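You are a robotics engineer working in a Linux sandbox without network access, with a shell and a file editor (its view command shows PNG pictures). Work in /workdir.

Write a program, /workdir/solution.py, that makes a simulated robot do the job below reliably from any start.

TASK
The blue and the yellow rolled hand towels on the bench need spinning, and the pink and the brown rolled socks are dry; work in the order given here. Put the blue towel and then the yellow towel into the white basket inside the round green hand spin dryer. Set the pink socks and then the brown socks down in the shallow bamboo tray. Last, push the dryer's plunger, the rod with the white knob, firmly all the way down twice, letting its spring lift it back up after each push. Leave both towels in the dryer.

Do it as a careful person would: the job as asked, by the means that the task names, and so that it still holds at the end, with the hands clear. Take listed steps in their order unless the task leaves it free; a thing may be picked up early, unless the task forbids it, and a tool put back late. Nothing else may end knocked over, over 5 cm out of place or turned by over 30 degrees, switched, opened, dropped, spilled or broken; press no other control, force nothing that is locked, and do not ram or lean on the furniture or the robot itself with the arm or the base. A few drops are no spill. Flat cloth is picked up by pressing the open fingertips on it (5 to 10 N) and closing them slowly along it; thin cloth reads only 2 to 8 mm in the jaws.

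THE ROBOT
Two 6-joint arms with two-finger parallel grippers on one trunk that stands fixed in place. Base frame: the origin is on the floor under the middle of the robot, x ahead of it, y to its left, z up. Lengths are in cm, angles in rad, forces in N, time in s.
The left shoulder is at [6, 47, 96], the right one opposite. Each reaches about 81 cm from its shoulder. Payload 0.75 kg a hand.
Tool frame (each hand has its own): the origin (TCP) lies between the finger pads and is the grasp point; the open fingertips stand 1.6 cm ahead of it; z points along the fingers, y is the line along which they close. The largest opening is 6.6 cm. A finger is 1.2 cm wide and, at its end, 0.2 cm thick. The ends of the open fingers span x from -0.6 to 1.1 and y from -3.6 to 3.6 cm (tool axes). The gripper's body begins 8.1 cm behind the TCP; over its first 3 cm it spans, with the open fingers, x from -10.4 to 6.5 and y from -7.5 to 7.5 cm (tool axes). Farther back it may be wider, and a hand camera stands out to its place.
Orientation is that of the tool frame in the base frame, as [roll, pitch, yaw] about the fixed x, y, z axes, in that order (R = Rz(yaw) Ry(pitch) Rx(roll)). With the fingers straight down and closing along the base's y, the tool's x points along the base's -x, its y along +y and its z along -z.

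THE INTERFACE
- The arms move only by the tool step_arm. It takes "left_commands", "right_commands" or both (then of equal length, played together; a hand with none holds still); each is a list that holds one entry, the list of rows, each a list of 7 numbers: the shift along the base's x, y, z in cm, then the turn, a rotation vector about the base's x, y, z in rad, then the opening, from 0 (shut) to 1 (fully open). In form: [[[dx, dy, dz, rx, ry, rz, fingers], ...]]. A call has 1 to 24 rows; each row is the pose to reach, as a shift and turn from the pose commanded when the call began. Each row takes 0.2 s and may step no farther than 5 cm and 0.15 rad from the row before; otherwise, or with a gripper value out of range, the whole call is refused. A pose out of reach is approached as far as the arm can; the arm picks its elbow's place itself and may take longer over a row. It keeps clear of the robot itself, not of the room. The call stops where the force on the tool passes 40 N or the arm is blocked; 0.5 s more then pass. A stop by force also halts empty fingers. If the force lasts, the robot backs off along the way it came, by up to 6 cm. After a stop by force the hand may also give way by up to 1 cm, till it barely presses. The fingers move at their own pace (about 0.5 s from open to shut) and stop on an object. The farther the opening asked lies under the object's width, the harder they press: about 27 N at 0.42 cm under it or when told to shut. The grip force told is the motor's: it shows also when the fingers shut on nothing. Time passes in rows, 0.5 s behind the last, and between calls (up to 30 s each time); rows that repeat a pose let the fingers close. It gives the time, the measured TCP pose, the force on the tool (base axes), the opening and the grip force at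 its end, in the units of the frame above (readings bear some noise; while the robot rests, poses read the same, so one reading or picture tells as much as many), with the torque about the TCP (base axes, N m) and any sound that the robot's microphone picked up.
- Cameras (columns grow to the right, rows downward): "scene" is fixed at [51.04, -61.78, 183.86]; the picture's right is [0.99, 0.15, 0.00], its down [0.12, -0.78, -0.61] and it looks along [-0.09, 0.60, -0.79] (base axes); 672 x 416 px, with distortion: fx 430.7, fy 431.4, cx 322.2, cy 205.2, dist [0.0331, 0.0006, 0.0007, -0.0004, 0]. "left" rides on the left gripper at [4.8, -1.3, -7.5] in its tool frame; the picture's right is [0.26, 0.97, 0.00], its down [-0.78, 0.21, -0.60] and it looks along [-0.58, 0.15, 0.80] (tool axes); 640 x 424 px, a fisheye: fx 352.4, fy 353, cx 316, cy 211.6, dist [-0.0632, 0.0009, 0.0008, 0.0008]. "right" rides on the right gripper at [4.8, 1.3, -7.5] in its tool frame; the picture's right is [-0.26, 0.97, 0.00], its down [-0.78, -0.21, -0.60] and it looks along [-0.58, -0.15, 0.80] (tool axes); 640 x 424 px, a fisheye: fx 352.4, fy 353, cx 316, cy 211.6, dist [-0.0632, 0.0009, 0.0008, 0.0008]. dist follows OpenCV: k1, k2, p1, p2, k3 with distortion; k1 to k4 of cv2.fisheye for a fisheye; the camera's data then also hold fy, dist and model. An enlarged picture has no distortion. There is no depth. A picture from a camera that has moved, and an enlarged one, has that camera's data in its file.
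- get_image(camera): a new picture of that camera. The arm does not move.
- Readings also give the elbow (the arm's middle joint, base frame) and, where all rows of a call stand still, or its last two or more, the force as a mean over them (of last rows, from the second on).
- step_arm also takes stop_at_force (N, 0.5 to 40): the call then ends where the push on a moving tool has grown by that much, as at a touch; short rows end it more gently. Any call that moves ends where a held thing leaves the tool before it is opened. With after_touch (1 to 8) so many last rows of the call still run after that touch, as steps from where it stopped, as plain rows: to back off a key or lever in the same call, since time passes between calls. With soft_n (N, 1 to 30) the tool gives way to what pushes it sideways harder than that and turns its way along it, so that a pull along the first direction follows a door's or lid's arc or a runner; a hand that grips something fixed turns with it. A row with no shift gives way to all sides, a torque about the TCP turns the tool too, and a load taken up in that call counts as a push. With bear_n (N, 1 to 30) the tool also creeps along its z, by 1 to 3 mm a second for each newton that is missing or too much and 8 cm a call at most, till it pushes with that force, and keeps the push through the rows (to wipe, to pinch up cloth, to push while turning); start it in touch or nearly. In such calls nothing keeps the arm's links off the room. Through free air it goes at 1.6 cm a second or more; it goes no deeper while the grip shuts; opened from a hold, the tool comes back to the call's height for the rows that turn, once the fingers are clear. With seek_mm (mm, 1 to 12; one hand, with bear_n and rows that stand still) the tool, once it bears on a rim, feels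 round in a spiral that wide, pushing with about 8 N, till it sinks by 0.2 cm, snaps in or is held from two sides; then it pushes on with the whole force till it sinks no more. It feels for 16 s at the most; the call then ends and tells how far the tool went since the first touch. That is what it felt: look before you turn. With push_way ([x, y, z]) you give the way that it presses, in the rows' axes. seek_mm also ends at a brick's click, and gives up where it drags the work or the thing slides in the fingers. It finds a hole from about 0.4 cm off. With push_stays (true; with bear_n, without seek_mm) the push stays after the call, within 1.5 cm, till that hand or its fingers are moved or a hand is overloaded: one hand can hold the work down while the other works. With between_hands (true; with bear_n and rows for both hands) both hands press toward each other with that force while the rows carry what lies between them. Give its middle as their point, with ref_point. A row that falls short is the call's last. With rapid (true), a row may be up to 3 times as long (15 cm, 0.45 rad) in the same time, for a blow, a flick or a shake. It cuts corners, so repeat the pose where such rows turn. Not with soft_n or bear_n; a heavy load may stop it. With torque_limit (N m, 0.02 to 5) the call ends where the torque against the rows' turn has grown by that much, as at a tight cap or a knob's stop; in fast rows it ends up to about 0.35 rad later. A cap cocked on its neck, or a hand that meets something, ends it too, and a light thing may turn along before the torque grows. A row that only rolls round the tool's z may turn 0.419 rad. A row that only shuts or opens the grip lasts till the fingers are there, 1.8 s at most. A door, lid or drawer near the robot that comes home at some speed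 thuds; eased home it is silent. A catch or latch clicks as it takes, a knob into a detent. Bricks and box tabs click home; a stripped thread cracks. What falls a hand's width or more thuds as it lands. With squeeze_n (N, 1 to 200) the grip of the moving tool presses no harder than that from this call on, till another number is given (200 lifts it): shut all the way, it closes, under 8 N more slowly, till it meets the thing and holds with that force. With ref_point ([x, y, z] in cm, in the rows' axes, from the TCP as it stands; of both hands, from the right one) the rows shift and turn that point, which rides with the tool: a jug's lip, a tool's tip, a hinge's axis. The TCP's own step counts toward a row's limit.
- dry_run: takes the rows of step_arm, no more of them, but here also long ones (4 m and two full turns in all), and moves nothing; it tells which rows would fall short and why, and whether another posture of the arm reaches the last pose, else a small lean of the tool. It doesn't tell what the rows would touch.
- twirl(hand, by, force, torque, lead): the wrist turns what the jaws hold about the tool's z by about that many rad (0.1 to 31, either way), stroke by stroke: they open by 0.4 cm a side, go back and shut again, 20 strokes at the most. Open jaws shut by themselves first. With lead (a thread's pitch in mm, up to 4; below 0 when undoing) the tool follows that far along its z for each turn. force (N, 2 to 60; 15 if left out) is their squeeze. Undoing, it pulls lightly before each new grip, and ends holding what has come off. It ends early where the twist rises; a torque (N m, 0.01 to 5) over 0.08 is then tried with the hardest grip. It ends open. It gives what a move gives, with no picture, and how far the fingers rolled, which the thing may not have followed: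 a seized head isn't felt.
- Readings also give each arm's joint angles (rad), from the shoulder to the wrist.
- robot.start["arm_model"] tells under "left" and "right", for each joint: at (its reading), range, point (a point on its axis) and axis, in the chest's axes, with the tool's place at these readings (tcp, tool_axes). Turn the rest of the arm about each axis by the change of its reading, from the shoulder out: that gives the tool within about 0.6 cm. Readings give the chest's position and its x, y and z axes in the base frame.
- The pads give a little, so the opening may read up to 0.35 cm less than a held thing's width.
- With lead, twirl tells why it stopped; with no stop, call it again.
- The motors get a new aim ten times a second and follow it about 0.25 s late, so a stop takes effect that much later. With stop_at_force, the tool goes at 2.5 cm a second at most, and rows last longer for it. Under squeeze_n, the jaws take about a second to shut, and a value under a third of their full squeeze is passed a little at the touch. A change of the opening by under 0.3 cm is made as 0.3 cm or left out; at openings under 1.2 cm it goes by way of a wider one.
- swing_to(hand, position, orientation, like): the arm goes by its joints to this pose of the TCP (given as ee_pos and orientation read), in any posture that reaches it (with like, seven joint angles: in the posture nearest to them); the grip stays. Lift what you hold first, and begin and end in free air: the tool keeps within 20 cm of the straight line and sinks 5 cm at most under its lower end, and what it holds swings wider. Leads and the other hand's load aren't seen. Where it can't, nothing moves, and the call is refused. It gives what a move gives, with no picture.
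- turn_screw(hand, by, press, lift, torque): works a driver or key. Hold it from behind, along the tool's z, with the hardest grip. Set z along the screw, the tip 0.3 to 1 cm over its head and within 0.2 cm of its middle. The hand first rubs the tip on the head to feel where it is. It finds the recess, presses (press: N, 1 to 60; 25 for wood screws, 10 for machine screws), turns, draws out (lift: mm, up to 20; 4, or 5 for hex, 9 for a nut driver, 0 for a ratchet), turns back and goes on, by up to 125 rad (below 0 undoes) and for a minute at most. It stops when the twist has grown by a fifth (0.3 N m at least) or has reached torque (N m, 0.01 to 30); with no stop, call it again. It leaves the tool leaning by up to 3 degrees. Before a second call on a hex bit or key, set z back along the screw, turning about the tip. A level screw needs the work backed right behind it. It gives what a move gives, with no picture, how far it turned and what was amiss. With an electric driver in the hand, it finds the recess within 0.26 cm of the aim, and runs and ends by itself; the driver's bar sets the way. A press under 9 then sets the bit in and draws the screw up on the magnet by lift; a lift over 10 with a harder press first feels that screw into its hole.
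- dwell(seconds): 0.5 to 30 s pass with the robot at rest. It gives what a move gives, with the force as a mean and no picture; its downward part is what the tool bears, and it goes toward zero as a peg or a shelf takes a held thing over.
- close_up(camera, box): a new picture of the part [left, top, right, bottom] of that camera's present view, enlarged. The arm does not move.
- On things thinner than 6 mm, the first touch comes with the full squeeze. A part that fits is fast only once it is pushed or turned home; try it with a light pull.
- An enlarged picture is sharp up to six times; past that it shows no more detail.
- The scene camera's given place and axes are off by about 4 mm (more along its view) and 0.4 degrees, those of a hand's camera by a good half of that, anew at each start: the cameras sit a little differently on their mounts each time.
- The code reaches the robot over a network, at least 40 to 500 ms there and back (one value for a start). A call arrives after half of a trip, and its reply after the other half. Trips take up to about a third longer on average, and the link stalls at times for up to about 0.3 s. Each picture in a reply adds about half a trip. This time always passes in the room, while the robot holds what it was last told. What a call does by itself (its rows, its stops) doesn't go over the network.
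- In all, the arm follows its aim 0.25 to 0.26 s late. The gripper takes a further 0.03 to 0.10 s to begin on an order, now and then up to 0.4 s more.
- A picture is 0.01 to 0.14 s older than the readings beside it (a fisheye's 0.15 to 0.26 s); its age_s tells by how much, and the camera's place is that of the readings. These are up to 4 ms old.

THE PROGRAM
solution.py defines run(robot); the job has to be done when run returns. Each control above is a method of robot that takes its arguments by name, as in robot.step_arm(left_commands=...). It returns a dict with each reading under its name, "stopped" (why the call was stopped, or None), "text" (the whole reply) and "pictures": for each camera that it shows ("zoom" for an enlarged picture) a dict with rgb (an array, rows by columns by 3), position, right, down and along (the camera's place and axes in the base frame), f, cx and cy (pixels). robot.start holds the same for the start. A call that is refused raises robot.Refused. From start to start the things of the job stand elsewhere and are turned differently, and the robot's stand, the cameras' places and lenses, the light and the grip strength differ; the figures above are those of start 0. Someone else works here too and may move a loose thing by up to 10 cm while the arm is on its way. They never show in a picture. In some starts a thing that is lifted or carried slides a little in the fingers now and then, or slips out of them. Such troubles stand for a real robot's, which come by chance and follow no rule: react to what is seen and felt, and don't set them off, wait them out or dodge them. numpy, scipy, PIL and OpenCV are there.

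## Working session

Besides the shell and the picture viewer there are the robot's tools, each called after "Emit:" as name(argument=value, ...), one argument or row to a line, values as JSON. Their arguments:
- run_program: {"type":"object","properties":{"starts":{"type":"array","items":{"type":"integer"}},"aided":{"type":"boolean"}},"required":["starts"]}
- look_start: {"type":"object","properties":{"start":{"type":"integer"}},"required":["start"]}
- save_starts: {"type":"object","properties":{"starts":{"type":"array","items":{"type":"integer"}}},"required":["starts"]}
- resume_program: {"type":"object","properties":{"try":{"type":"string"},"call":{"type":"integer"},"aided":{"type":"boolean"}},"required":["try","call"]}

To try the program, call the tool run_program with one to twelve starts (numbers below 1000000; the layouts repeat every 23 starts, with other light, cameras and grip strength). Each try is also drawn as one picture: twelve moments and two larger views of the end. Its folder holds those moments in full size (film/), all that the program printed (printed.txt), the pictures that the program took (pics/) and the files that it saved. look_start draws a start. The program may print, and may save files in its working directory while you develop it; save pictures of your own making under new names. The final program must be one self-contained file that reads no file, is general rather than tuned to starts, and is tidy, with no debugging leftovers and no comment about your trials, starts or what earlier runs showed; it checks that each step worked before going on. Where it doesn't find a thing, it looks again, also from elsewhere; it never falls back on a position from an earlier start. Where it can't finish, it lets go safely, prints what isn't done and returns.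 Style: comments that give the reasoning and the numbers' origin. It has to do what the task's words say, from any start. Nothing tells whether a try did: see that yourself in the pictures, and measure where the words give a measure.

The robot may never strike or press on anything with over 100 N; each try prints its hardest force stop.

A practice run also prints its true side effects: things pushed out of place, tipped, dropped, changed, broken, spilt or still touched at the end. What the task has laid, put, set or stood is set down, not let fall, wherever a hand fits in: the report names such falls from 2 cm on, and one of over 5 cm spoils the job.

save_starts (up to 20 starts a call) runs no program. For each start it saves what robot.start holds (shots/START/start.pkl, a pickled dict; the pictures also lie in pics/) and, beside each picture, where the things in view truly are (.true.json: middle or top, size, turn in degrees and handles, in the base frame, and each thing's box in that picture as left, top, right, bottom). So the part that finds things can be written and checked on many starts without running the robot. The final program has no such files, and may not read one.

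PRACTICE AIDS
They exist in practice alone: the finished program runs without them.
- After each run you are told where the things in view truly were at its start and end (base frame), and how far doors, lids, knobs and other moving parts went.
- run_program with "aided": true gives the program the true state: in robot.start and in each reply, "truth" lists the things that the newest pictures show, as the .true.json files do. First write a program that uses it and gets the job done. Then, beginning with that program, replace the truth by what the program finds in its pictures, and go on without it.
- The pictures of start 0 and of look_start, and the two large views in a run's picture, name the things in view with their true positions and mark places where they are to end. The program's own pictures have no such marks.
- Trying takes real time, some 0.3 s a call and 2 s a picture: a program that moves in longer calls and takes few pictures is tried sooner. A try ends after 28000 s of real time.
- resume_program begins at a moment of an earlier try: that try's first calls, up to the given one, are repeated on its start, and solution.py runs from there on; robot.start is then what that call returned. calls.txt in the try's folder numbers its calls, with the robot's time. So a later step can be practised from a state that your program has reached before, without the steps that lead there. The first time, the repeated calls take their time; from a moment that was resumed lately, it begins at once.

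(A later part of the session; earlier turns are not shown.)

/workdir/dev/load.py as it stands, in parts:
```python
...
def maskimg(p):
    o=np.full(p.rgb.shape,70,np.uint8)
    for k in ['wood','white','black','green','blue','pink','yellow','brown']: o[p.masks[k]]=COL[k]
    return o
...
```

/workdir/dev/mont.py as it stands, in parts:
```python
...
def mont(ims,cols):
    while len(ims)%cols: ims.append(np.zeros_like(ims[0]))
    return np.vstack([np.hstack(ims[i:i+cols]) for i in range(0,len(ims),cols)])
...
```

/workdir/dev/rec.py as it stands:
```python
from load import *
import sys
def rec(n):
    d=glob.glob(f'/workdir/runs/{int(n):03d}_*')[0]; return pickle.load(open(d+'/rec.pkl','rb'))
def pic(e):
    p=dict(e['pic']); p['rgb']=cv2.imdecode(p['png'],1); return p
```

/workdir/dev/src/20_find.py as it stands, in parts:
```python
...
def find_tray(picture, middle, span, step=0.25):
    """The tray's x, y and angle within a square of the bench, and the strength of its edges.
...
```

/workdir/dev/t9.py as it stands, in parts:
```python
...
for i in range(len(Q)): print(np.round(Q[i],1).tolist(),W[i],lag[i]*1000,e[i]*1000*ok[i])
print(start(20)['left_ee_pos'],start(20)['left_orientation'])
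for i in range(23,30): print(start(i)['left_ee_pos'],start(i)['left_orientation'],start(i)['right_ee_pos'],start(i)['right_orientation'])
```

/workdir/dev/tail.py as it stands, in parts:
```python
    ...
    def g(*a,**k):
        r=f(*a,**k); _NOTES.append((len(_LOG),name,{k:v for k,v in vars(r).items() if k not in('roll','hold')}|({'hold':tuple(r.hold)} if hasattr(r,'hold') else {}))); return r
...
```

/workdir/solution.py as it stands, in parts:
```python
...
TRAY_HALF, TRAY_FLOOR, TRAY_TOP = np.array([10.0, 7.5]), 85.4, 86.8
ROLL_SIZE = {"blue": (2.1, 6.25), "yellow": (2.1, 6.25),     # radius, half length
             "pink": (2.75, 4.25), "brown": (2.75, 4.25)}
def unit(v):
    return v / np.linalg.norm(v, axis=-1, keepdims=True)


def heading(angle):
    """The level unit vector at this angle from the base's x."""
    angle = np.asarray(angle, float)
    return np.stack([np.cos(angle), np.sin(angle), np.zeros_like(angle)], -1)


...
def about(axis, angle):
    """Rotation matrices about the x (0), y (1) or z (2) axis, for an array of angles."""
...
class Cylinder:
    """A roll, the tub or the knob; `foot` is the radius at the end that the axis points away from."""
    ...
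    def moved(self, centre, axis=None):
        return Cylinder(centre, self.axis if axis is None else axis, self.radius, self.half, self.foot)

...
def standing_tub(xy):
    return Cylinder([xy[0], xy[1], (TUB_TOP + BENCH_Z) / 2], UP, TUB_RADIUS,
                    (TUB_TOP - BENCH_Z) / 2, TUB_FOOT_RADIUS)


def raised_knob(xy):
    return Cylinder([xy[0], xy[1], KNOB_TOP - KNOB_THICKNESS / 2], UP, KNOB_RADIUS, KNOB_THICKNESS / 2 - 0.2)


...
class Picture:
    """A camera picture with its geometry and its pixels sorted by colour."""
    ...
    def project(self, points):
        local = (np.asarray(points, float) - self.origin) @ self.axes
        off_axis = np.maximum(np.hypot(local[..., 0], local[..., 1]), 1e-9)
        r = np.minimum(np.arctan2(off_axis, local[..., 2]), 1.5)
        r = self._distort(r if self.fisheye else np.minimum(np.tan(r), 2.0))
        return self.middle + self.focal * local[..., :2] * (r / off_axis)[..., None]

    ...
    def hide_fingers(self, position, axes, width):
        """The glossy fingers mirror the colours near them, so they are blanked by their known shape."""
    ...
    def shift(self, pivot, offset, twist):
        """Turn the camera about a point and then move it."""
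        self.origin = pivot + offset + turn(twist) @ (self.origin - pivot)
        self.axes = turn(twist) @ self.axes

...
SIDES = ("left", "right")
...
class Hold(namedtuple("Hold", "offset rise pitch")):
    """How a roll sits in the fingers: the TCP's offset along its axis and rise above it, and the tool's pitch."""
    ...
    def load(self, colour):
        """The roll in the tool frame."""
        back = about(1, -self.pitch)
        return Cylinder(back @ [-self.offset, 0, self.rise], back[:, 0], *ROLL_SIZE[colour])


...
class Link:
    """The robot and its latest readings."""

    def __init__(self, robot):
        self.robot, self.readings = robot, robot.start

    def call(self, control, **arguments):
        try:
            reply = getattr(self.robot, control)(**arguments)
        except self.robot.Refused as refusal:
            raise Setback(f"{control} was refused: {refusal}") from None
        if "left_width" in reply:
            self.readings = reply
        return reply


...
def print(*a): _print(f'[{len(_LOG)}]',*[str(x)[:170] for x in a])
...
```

```bash
cd /workdir/dev; ls -l --time-style=full-iso ../runs/007_start4 ../solution.py o1.txt| cut -c24-; cat > v.py <<'E'
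# v.py RUN cols width calls...  : pictures with the state after the look drawn in (green) and the truth (red dot)
from rec import *
T0,L,N=rec(sys.argv[1]); ims=[]
def draw(im,p,c,col):
    a=unit(np.cross(c.axis,[.1,.2,.9])); b=np.cross(c.axis,a); t=np.linspace(0,2*np.pi,40)[:,None]
    for s,r in ((1,c.radius),(-1,c.foot)):
        cv2.polylines(im,[p.project(c.centre+s*c.half*c.axis+r*(np.cos(t)*a+np.sin(t)*b)).round().astype(np.int32)],True,col,1)
for n in sys.argv[4:]:
    m=n.endswith('m'); n=int(n.rstrip('m'))
    e=L[n-1]; s=L[min(n,len(L)-1)]['state']; p=Picture(pic(e)); cam=e['args']['camera']
    if cam in SIDES:
        A=s['arms'][SIDES.index(cam)]; r=e['readings']; pos=np.array(r[cam+'_ee_pos']); p.hide_fingers(pos,Rotation.from_euler('xyz',r[cam+'_orientation']).as_matrix(),r[cam+'_width']); p.shift(pos,A['shift'],Rotation.from_matrix(A['twist']).as_rotvec())
    im=maskimg(p) if m else (255*(p.rgb[...,::-1]/255.)**.8).astype(np.uint8).copy()
    held=[a['colour'] for a in s['arms']]
    for c,(x,ax) in s['rolls'].items():
        if c not in held: draw(im,p,Cylinder(x,ax,*ROLL_SIZE[c]),(0,0,255))
    for a in s['arms']:
        if a['colour']: l=Hold(*a['hold']).load(a['colour']); draw(im,p,l.moved(a['pose'][0]+a['pose'][1]@l.centre,a['pose'][1]@l.axis),(255,0,255))
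    if s['tub'] is not None: draw(im,p,standing_tub(s['tub']),(0,0,255)); draw(im,p,raised_knob(s['tub'][:2]+16.5*heading(s['plunger'])[:2]),(0,0,255))
    if s['tray'] is not None:
        k=np.array([[1,1],[1,-1],[-1,-1],[-1,1],[1,1]])*TRAY_HALF@about(2,s['tray'][2])[:2,:2].T+s['tray'][:2]; k=np.concatenate([np.linspace(a,b,10) for a,b in zip(k,k[1:])])
        cv2.polylines(im,[p.project(np.c_[k,np.full(len(k),TRAY_TOP)]).round().astype(np.int32)],False,(0,0,255),1)
    cv2.putText(im,f"{n} {cam} {e['stack'][-3]}",(5,18),0,.6,(0,255,255),2); ims.append(im)
cv2.imwrite('a.png',mont(ims,int(sys.argv[2]),int(sys.argv[3])))
E
python3 v.py 7 3 480 37 39 49 59 61 70; python3 - <<'E'
from rec import *
T0,L,N=rec(7)
for n in (35,37,39,40,49,59,61,62,63,66):
    e=L[n-1]; t=[x for x in e['truth'] or [] if x['name']=='rolled hand towel']
    s=e['state']['arms']; print(n,[(x['centre'],x.get('corners')) for x in t if x['centre'][2]>93],s[0]['pose'][0],s[0]['pose'][1][:,0],s[0]['pose'][1][:,2],'R',s[1]['pose'][0],s[1]['pose'][1][:,2])
for n in (13,15,16,17): print(n,L[n-1]['readings']['right_joint angles'])
for n,name,v in N:
    if 12<=n<=16 or name=='plan_handover': print(n,name,v['cost'],v.get('values'),v.get('hold'))
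E
```

```text
t 78521 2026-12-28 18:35:43.818393638 +0000 ../solution.py
t  5798 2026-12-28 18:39:43.478382875 +0000 o1.txt



t     2831 1970-01-01 00:00:00.000000000 +0000 calls.txt
t     4096 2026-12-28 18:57:22.114335333 +0000 film
t  1630896 1970-01-01 00:00:00.000000000 +0000 film.png
t     4096 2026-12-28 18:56:13.399976607 +0000 pics
t      192 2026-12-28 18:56:31.352293212 +0000 printed.txt
t 18077341 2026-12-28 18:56:31.378337612 +0000 rec.pkl
t    78521 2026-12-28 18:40:51.410069688 +0000 solution.py
35 [([38.9, 15.4, 95.7], [[44.8, 12.5, 95.8], [35.7, 21.3, 95.6], [33.1, 18.2, 94.7], [41.6, 9.5, 96.5]])] [37.79 18.44 96.04] [-0.84  0.34 -0.42] [-0.18 -0.91 -0.37] R [ 29.89 -47.67 115.61] [-0.03 -0.05 -1.  ]
37 [([38.9, 15.6, 95.5], [[44.8, 12.8, 95.6], [35.7, 21.4, 95.7], [33.1, 18.3, 94.1], [41.8, 9.8, 95.9]])] [37.78 18.53 96.16] [-0.84  0.33 -0.42] [-0.18 -0.91 -0.37] R [ 36.59  10.97 100.3 ] [ 0.65  0.61 -0.45]
39 [([38.8, 15.6, 95.4], [[44.7, 12.8, 95.3], [35.7, 21.4, 95.7], [33.1, 18.3, 94.2], [41.8, 9.7, 95.5]])] [37.81 18.53 96.17] [-0.84  0.33 -0.42] [-0.17 -0.91 -0.37] R [ 40.05   9.38 101.14] [-0.1   0.86 -0.5 ]
40 [([38.8, 15.6, 95.3], [[44.7, 12.9, 95.1], [35.7, 21.4, 95.7], [33.1, 18.4, 94.2], [41.7, 9.8, 95.9]])] [37.76 18.54 96.12] [-0.84  0.33 -0.42] [-0.17 -0.91 -0.37] R [37.55 12.49 98.93] [ 0.13  0.91 -0.4 ]
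49 [([37.1, 9.2, 94.8], [[41.1, 4.1, 94.0], [37.1, 15.7, 95.8], [33.0, 14.2, 95.8], [37.4, 2.7, 94.1]])] [37.84 12.85 96.34] [-0.69  0.72 -0.11] [-0.7  -0.7  -0.16] R [ 35.6    6.85 104.71] [ 0.66  0.21 -0.72]
59 [([36.9, 11.4, 94.8], [[42.2, 7.6, 94.1], [35.1, 17.5, 96.1], [31.7, 15.4, 95.4], [38.8, 5.2, 93.5]])] [36.28 14.39 96.67] [-0.71  0.68 -0.16] [-0.52 -0.66 -0.54] R [33.28  6.33 98.89] [0.87 0.5  0.03]
61 [([36.9, 11.4, 94.8], [[42.2, 7.6, 94.0], [35.1, 17.5, 96.1], [31.7, 15.4, 95.4], [38.8, 5.3, 93.5]])] [36.32 14.37 96.73] [-0.71  0.68 -0.16] [-0.51 -0.66 -0.54] R [32.25  6.58 93.18] [0.88 0.47 0.01]
62 [([36.9, 11.5, 94.8], [[42.2, 7.7, 94.0], [35.2, 17.6, 96.2], [31.8, 15.5, 95.4], [38.8, 5.3, 93.4]])] [36.32 14.37 96.73] [-0.71  0.68 -0.16] [-0.51 -0.66 -0.54] R [38.65 10.89 93.17] [0.85 0.52 0.01]
63 [([36.9, 11.7, 94.5], [[42.1, 8.0, 93.4], [35.2, 17.6, 96.2], [31.8, 15.6, 95.4], [38.8, 5.6, 92.6]])] [36.31 14.4  96.75] [-0.71  0.68 -0.16] [-0.51 -0.66 -0.55] R [38.77 10.97 93.05] [0.85 0.52 0.01]
66 [([36.7, 11.7, 94.5], [[42.2, 8.1, 93.5], [34.6, 17.7, 96.2], [31.3, 15.2, 95.6], [39.0, 5.6, 92.8]])] [ 30.16  46.52 114.88] [-1.   -0.04 -0.02] [ 0.02 -0.02 -1.  ] R [38.9  10.95 93.03] [0.85 0.52 0.01]
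13 [0.674, 0.061, 0.0, 1.412, 0.093, 1.234, 0.829]
15 [0.674, 0.061, 0.0, 1.412, 0.093, 1.234, 0.829]
16 [0.719, -0.346, 0.0, 1.658, -0.182, 1.344, 0.85]
17 [0.684, 0.124, 0.0, 1.785, 0.052, 0.801, 0.862]
12 plan_release 1.4437068862834135 [-3.27 -0.82 -3.06 -0.31 -0.25  0.31] None
15 plan_release 1.4410675621781543 [-3.3  -0.81 -3.08 -0.31 -0.25  0.31] None
34 plan_handover 0.18242976522300472 None (np.float64(-0.8400364571883254), 0.0, np.float64(0.00667280387526158))
45 plan_handover 0.06189512239165729 None (np.float64(-0.8400364571883254), 0.0, np.float64(-0.04005147175076177))
54 plan_handover 0.001022339000632027 None (np.float64(-0.8400364571883254), 0.0, np.float64(-0.004423608209607738))
```

View /workdir/dev/a.png

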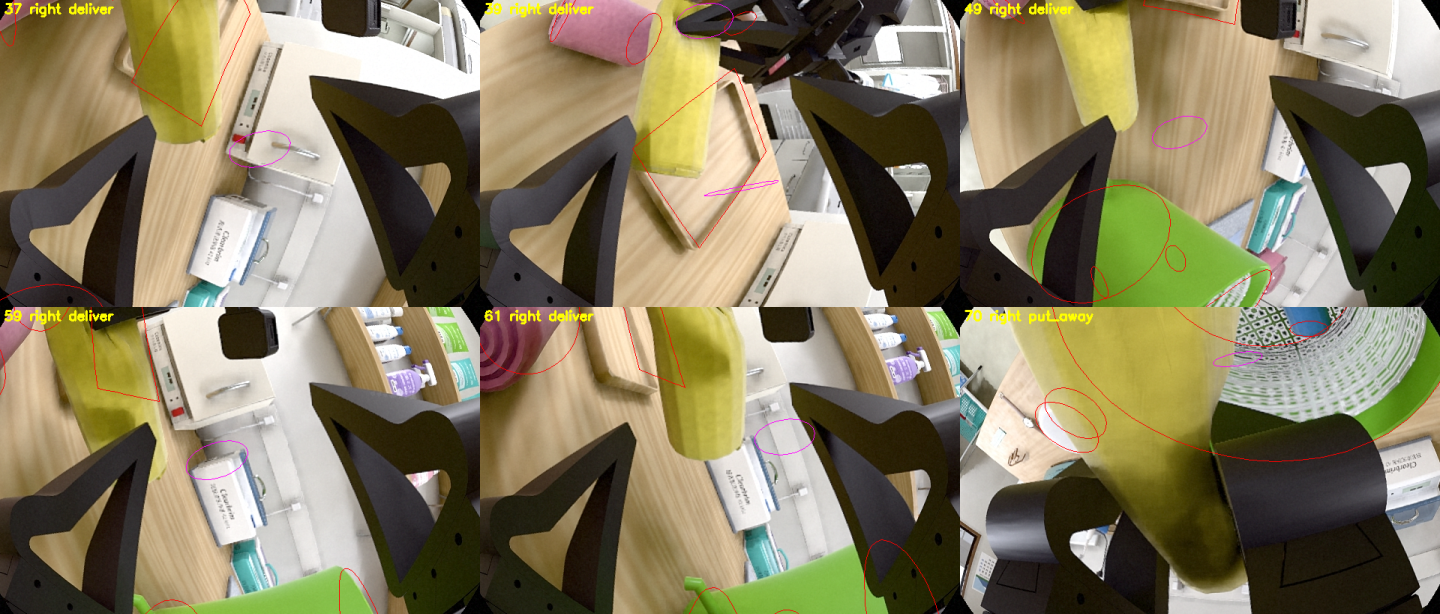

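```bash
cd /workdir/dev; python3 v.py 7 4 400 2 5 7 9 15 23 27 29 31 77 85 92 98 111 117 121
```

```text
(no output)
```

View /workdir/dev/a.png

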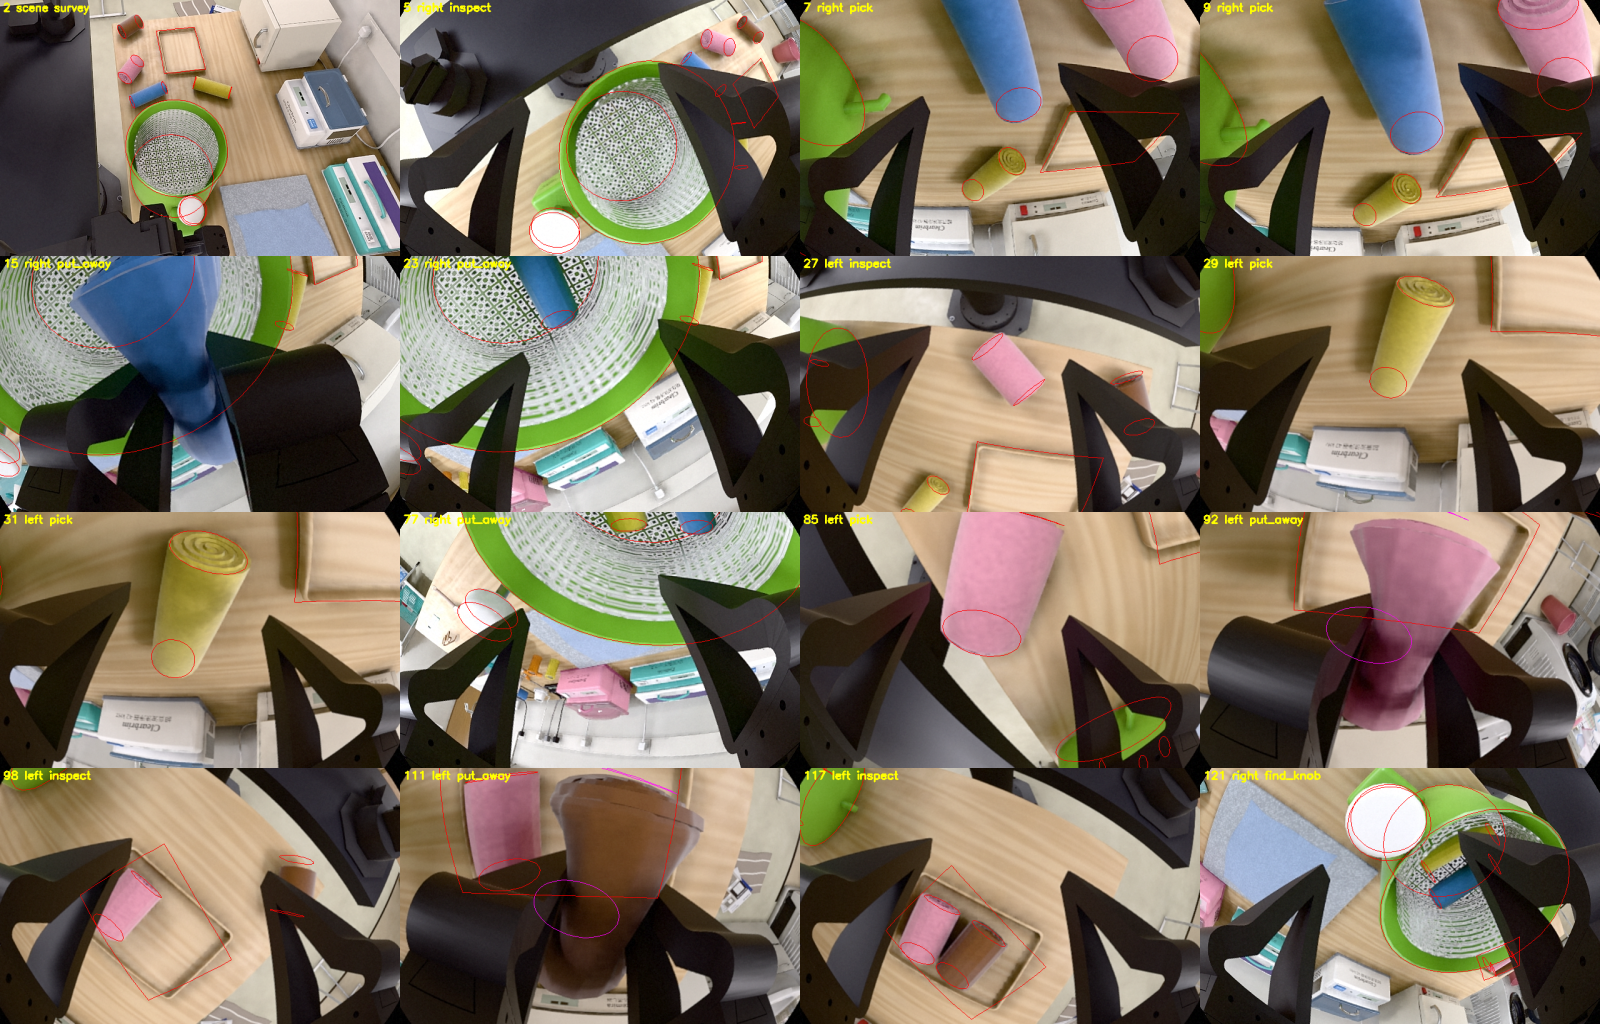

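```bash
cd /workdir/dev; cat >> rec.py <<'E'
def look_of(L,n,after=True):
    e=L[n-1]; s=L[min(n,len(L)-1) if after else n-1]['state']; p=Picture(pic(e)); cam=e['args']['camera']
    if cam in SIDES:
        A=s['arms'][SIDES.index(cam)]; r=e['readings']; pos=np.array(r[cam+'_ee_pos']); p.hide_fingers(pos,Rotation.from_euler('xyz',r[cam+'_orientation']).as_matrix(),r[cam+'_width']); p.shift(pos,A['shift'],Rotation.from_matrix(A['twist']).as_rotvec())
    return p,s
E
python3 - <<'E'
from rec import *
T0,L,N=rec(7); ims=[]
for n in (2,80,98,117):
    p,s=look_of(L,n); mid=np.array([51.7,24.6,85]); print(n,find_tray(p,mid,24),find_tray(p,mid,16))
    line=np.arange(-16,16.01,.08); g=np.stack(np.meshgrid(line,line),-1)
    for z in (TRAY_TOP,):
        px=p.project(np.concatenate([mid[:2]+g,np.full(g.shape[:2]+(1,),z)],-1)).astype(np.float32); im=cv2.remap(p.rgb[...,::-1].copy(),px,None,1); m=cv2.remap(maskimg(p),px,None,0)
        for i in (im,m): cv2.rectangle(i,(int(200-7.5/.08),int(200-10/.08)),(int(200+7.5/.08),int(200+10/.08)),(0,0,255),1)
        ims+=[im,m]
cv2.imwrite('a.png',mont(ims,4))
E
```

```text
2 (array([51.2 , 24.1 ,  1.57]), np.float32(1.1355187)) (array([51.2 , 24.1 ,  1.57]), np.float32(1.1355187))
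80 (array([51.7 , 23.85,  1.57]), np.float32(1.1594485)) (array([51.7 , 23.85,  1.57]), np.float32(1.1594485))
98 (array([52.15, 25.77,  1.2 ]), np.float32(0.6847413)) (array([52.15, 25.77,  1.2 ]), np.float32(0.68473697))
117 (array([52.77, 25.25,  1.19]), np.float32(0.69469935)) (array([52.77, 25.25,  1.19]), np.float32(0.69467926))
```

View /workdir/dev/a.png

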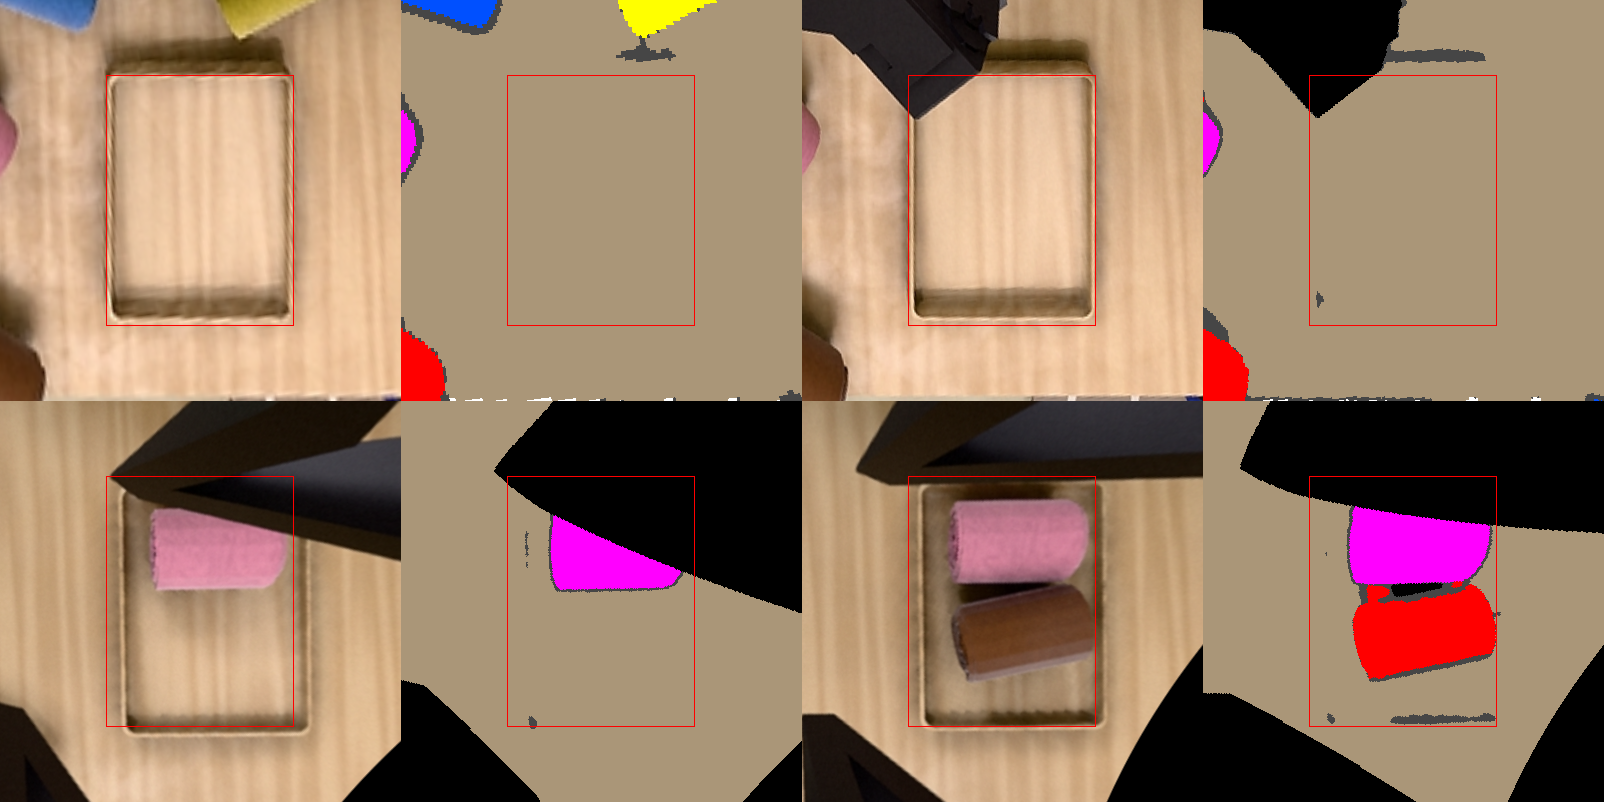

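```bash
cd /workdir/dev; wc -l src/*.py; cat src/00_head.py src/10_picture.py
```

```text
  118 src/00_head.py
  117 src/10_picture.py
  251 src/20_find.py
  154 src/30_model.py
  244 src/40_plan.py
  132 src/50_arm.py
  501 src/60_job.py
 1517 total
"""Load a hand spin dryer with two towels, put two sock rolls in a tray, and pump the dryer twice.

Lengths are in cm, forces in N, and angles in rad unless a name or comment says degrees.
"""
from collections import namedtuple
from types import SimpleNamespace

import cv2
import numpy as np
from scipy.optimize import least_squares
from scipy.spatial.transform import Rotation

UP = np.array([0.0, 0.0, 1.0])

# The things of the job, as measured in enlarged pictures.
BENCH_Z = 85.0
TUB_RADIUS, TUB_FOOT_RADIUS, TUB_TOP = 13.0, 12.5, 105.0
BASKET_RADIUS, BASKET_TOP = 11.0, 103.0
BASKET_FLOOR_RADIUS, BASKET_FLOOR = 10.0, 90.2
PLUNGER_OFFSET, PLUNGER_TRAVEL = 16.5, 7.0      # from the tub's axis; from rest to its stop
KNOB_RADIUS, KNOB_THICKNESS, KNOB_TOP = 3.0, 2.0, 107.5
HOUSING_HALF, HOUSING_TOP = 3.5, 97.5           # the green block that carries the plunger
TRAY_HALF, TRAY_FLOOR, TRAY_TOP = np.array([10.0, 7.5]), 85.4, 86.8
ROLL_SIZE = {"blue": (2.1, 6.25), "yellow": (2.1, 6.25),     # radius, half length
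             "pink": (2.75, 4.25), "brown": (2.75, 4.25)}


def unit(v):
    return v / np.linalg.norm(v, axis=-1, keepdims=True)


def heading(angle):
    """The level unit vector at this angle from the base's x."""
    angle = np.asarray(angle, float)
    return np.stack([np.cos(angle), np.sin(angle), np.zeros_like(angle)], -1)


def bearing(v):
    return np.arctan2(v[..., 1], v[..., 0])


def turn(rotation_vector):
    return Rotation.from_rotvec(rotation_vector).as_matrix()


def turn_between(start, end):
    """The rotation vector, in base axes, that takes one orientation to another."""
    return Rotation.from_matrix(end @ np.swapaxes(start, -1, -2)).as_rotvec()


def about(axis, angle):
    """Rotation matrices about the x (0), y (1) or z (2) axis, for an array of angles."""
    angle = np.asarray(angle, float)
    i, j = (axis + 1) % 3, (axis + 2) % 3
    m = np.zeros(angle.shape + (3, 3))
    m[..., axis, axis] = 1
    m[..., i, i] = m[..., j, j] = np.cos(angle)
    m[..., j, i] = np.sin(angle)
    m[..., i, j] = -np.sin(angle)
    return m


class Cylinder:
    """A roll, the tub or the knob; `foot` is the radius at the end that the axis points away from."""

    def __init__(self, centre, axis, radius, half, foot=None):
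        self.centre, self.axis = np.array(centre, float), unit(np.array(axis, float))
        self.radius, self.half = radius, half
        self.foot = radius if foot is None else foot

    def moved(self, centre, axis=None):
        return Cylinder(centre, self.axis if axis is None else axis, self.radius, self.half, self.foot)

    def ray_gap(self, origin, rays):
        """How far each ray passes outside (+) or inside (-) the outline.

        A convex body is the meet of its tangent planes, so this is the largest distance
        to a tangent plane among those that run parallel to the ray.
        """
        cos = rays @ self.axis
        along = self.axis - cos[:, None] * rays
        sin = np.maximum(np.linalg.norm(along, axis=1), 1e-6)
        along /= sin[:, None]
        offset = origin - self.centre
        u, v = along @ offset, np.abs(np.cross(rays, along) @ offset)
        phi = np.linspace(0, np.pi, 37)
        axial = sin[:, None] * np.cos(phi)
        radial = np.sqrt(1 - np.minimum(axial ** 2, 1))
        support = np.maximum(self.half * axial + self.radius * radial,
                             -self.half * axial + self.foot * radial)
        return (u[:, None] * np.cos(phi) + v[:, None] * np.sin(phi) - support).max(1)

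    def distance(self, points):
        """Signed distance of points from the surface."""
        offset = points - self.centre
        along = offset @ self.axis
        across = np.sqrt(np.maximum((offset ** 2).sum(-1) - along ** 2, 0))
        return corner_distance(across - self.radius, np.abs(along) - self.half)


def corner_distance(a, b):
    """Signed distance from a body, given the distances from two of its faces that meet squarely."""
    return np.hypot(np.maximum(a, 0), np.maximum(b, 0)) + np.minimum(np.maximum(a, b), 0)


def lying_roll(colour, xy, angle, floor=BENCH_Z):
    radius, half = ROLL_SIZE[colour]
    return Cylinder([xy[0], xy[1], floor + radius], heading(angle), radius, half)


def standing_tub(xy):
    return Cylinder([xy[0], xy[1], (TUB_TOP + BENCH_Z) / 2], UP, TUB_RADIUS,
                    (TUB_TOP - BENCH_Z) / 2, TUB_FOOT_RADIUS)


def raised_knob(xy):
    return Cylinder([xy[0], xy[1], KNOB_TOP - KNOB_THICKNESS / 2], UP, KNOB_RADIUS, KNOB_THICKNESS / 2 - 0.2)


# ---------------------------------------------------------------- pictures

class Picture:
    """A camera picture with its geometry and its pixels sorted by colour."""

    def __init__(self, data):
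        self.rgb = np.asarray(data["rgb"])
        self.size = np.array(self.rgb.shape[1::-1])
        self.origin = np.array(data["position"], float)
        self.axes = np.array([data["right"], data["down"], data["along"]], float).T
        self.focal = np.array([data["f"], data.get("fy", data["f"])])
        self.middle = np.array([data["cx"], data["cy"]])
        self.fisheye = data.get("model") == "fisheye"
        self.dist = np.array(data.get("dist", np.zeros(4)), float)
        self.masks = colour_masks(self.rgb)

    def _distort(self, r):
        k = self.dist if self.fisheye else self.dist[:2]
        return r * (1 + sum(c * r ** (2 * n + 2) for n, c in enumerate(k)))

    def project(self, points):
        local = (np.asarray(points, float) - self.origin) @ self.axes
        off_axis = np.maximum(np.hypot(local[..., 0], local[..., 1]), 1e-9)
        r = np.minimum(np.arctan2(off_axis, local[..., 2]), 1.5)
        r = self._distort(r if self.fisheye else np.minimum(np.tan(r), 2.0))
        return self.middle + self.focal * local[..., :2] * (r / off_axis)[..., None]

    def rays(self, pixels):
        flat = (np.asarray(pixels, float) - self.middle) / self.focal
        seen = np.maximum(np.linalg.norm(flat, axis=-1, keepdims=True), 1e-9)
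        r = seen
        for _ in range(8):
            r = r * seen / self._distort(r)
        angle = r if self.fisheye else np.arctan(r)
        return np.concatenate([flat / seen * np.sin(angle), np.cos(angle)], -1) @ self.axes.T

    def on_level(self, pixels, z):
        rays = self.rays(pixels)
        return self.origin + rays * (z - self.origin[2]) / np.minimum(rays[..., 2:], -1e-3)

    def sample(self, image, points, outside=0):
        """The image's values where these points show."""
        pixels = np.round(self.project(points)).astype(int)
        inside = ((pixels >= 0) & (pixels < self.size)).all(-1)
        pixels = np.clip(pixels, 0, self.size - 1)
        return np.where(inside, image[pixels[..., 1], pixels[..., 0]], outside)

    def hide_fingers(self, position, axes, width):
        """The glossy fingers mirror the colours near them, so they are blanked by their known shape."""
        corners = np.array([[x, y, z] for x0, x1, thick, z in ((-0.2, 0.9, 0.2, 1.6), (-1.7, 2.0, 1.3, -2.2),
                                                               (-2.7, 3.0, 2.2, -5.0), (-2.7, 2.8, 2.2, -6.6))
                            for x in (x0, x1) for y in (width / 2, width / 2 + thick)])
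        covered = np.zeros(self.rgb.shape[:2], np.uint8)
        for sign in (1, -1):
            pixels = self.project(position + (corners * [1, sign, 1]) @ axes.T)
            cv2.fillConvexPoly(covered, cv2.convexHull(np.round(pixels).astype(np.int32)), 1)
        covered = cv2.dilate(covered, np.ones((17, 17), np.uint8)) > 0
        self.masks = {name: mask | covered if name == "black" else mask & ~covered
                      for name, mask in self.masks.items()}

    def shift(self, pivot, offset, twist):
        """Turn the camera about a point and then move it."""
        self.origin = pivot + offset + turn(twist) @ (self.origin - pivot)
        self.axes = turn(twist) @ self.axes

    def blobs(self, colour, least=25):
        """The patches of a colour, largest first, each as a mask and its middle pixel."""
        count, labels, stats, middles = cv2.connectedComponentsWithStats(self.masks[colour].astype(np.uint8))
        order = sorted(range(1, count), key=lambda n: -stats[n, cv2.CC_STAT_AREA])
        return [(labels == n, middles[n]) for n in order[:25] if stats[n, cv2.CC_STAT_AREA] >= least]

    def outline(self, mask, hiders, inside, count=100):
        """Rays through the mask's edges that face away from the point `inside`,
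        except where the picture's frame or a hider makes that edge."""
        contours, _ = cv2.findContours(mask.astype(np.uint8), cv2.RETR_EXTERNAL, cv2.CHAIN_APPROX_NONE)
        if not contours:
            return np.zeros((0, 3))
        edge = np.concatenate(contours)[:, 0]
        hidden = np.any([self.masks[name] for name in hiders], axis=0).astype(np.uint8)
        hidden[[0, -1]] = hidden[:, [0, -1]] = 1
        hidden = cv2.dilate(hidden, np.ones((9, 9), np.uint8))
        beyond = np.round(edge + 4 * unit(edge - self.project(inside) + 1e-6)).astype(int).clip(0, self.size - 1)
        edge = edge[(hidden[edge[:, 1], edge[:, 0]] == 0) & ~mask[beyond[:, 1], beyond[:, 0]]]
        return self.rays(edge[::len(edge) // count + 1])


def colour_masks(rgb):
    """Sort the pixels by hue, after using the bench's wood to take out the camera's colour cast."""
    image = cv2.GaussianBlur(rgb.astype(np.float32) / 255, (0, 0), 1.0)
    hue, sat, value = cv2.split(cv2.cvtColor(image, cv2.COLOR_RGB2HSV))
    wood = (hue > 24) & (hue < 44) & (sat > 0.25) & (sat < 0.55) & (value > 0.35) & (value < 0.97)
    level = 0.6
    if wood.mean() > 0.02:
        tone = np.median(image[wood], axis=0)
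        level = tone[0]
        image = image * (np.float32([1.0, 0.829, 0.62]) * level / tone)     # hue 33 deg, saturation 0.38
        hue, sat, value = cv2.split(cv2.cvtColor(image, cv2.COLOR_RGB2HSV))
    hue = (hue + 60) % 360 - 60                 # degrees; keeps pink in one piece
    chroma, value = sat * value / level, value / level
    # In shade, wood and brown wool both grow more saturated and turn by some degrees toward yellow.
    warm = hue - 15 * (sat - 0.4)
    coloured = chroma > 0.08
    masks = {
        "green": coloured & (hue > 68) & (hue < 135) & (sat > 0.42),
        "blue": coloured & (hue > 190) & (hue < 235) & (sat > 0.33),
        "pink": coloured & (hue > -45) & (hue < 5) & (sat > 0.2) & (value > 0.3),
        "yellow": coloured & (warm > 41.5) & (hue < 62) & (sat > 0.36) & (value > 0.3 + np.maximum(0.6 - sat, 0) * 1.5),
        "brown": coloured & (warm > 8) & (warm < 26) & (sat > 0.25) & (chroma > 0.11) & (value < 1.0),
        "wood": (warm > 27) & (warm < 41) & (sat > 0.2) & (value > 0.4),
        "white": (sat < 0.2) & (value > 0.7),
        "black": (value < 0.4) & (chroma < 0.1),
    }
    # Opening removes the thin fringes where two other colours blend.
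    kernel = cv2.getStructuringElement(cv2.MORPH_ELLIPSE, (5, 5))
    return {name: cv2.morphologyEx(m.astype(np.uint8), cv2.MORPH_OPEN, kernel) > 0 for name, m in masks.items()}
```

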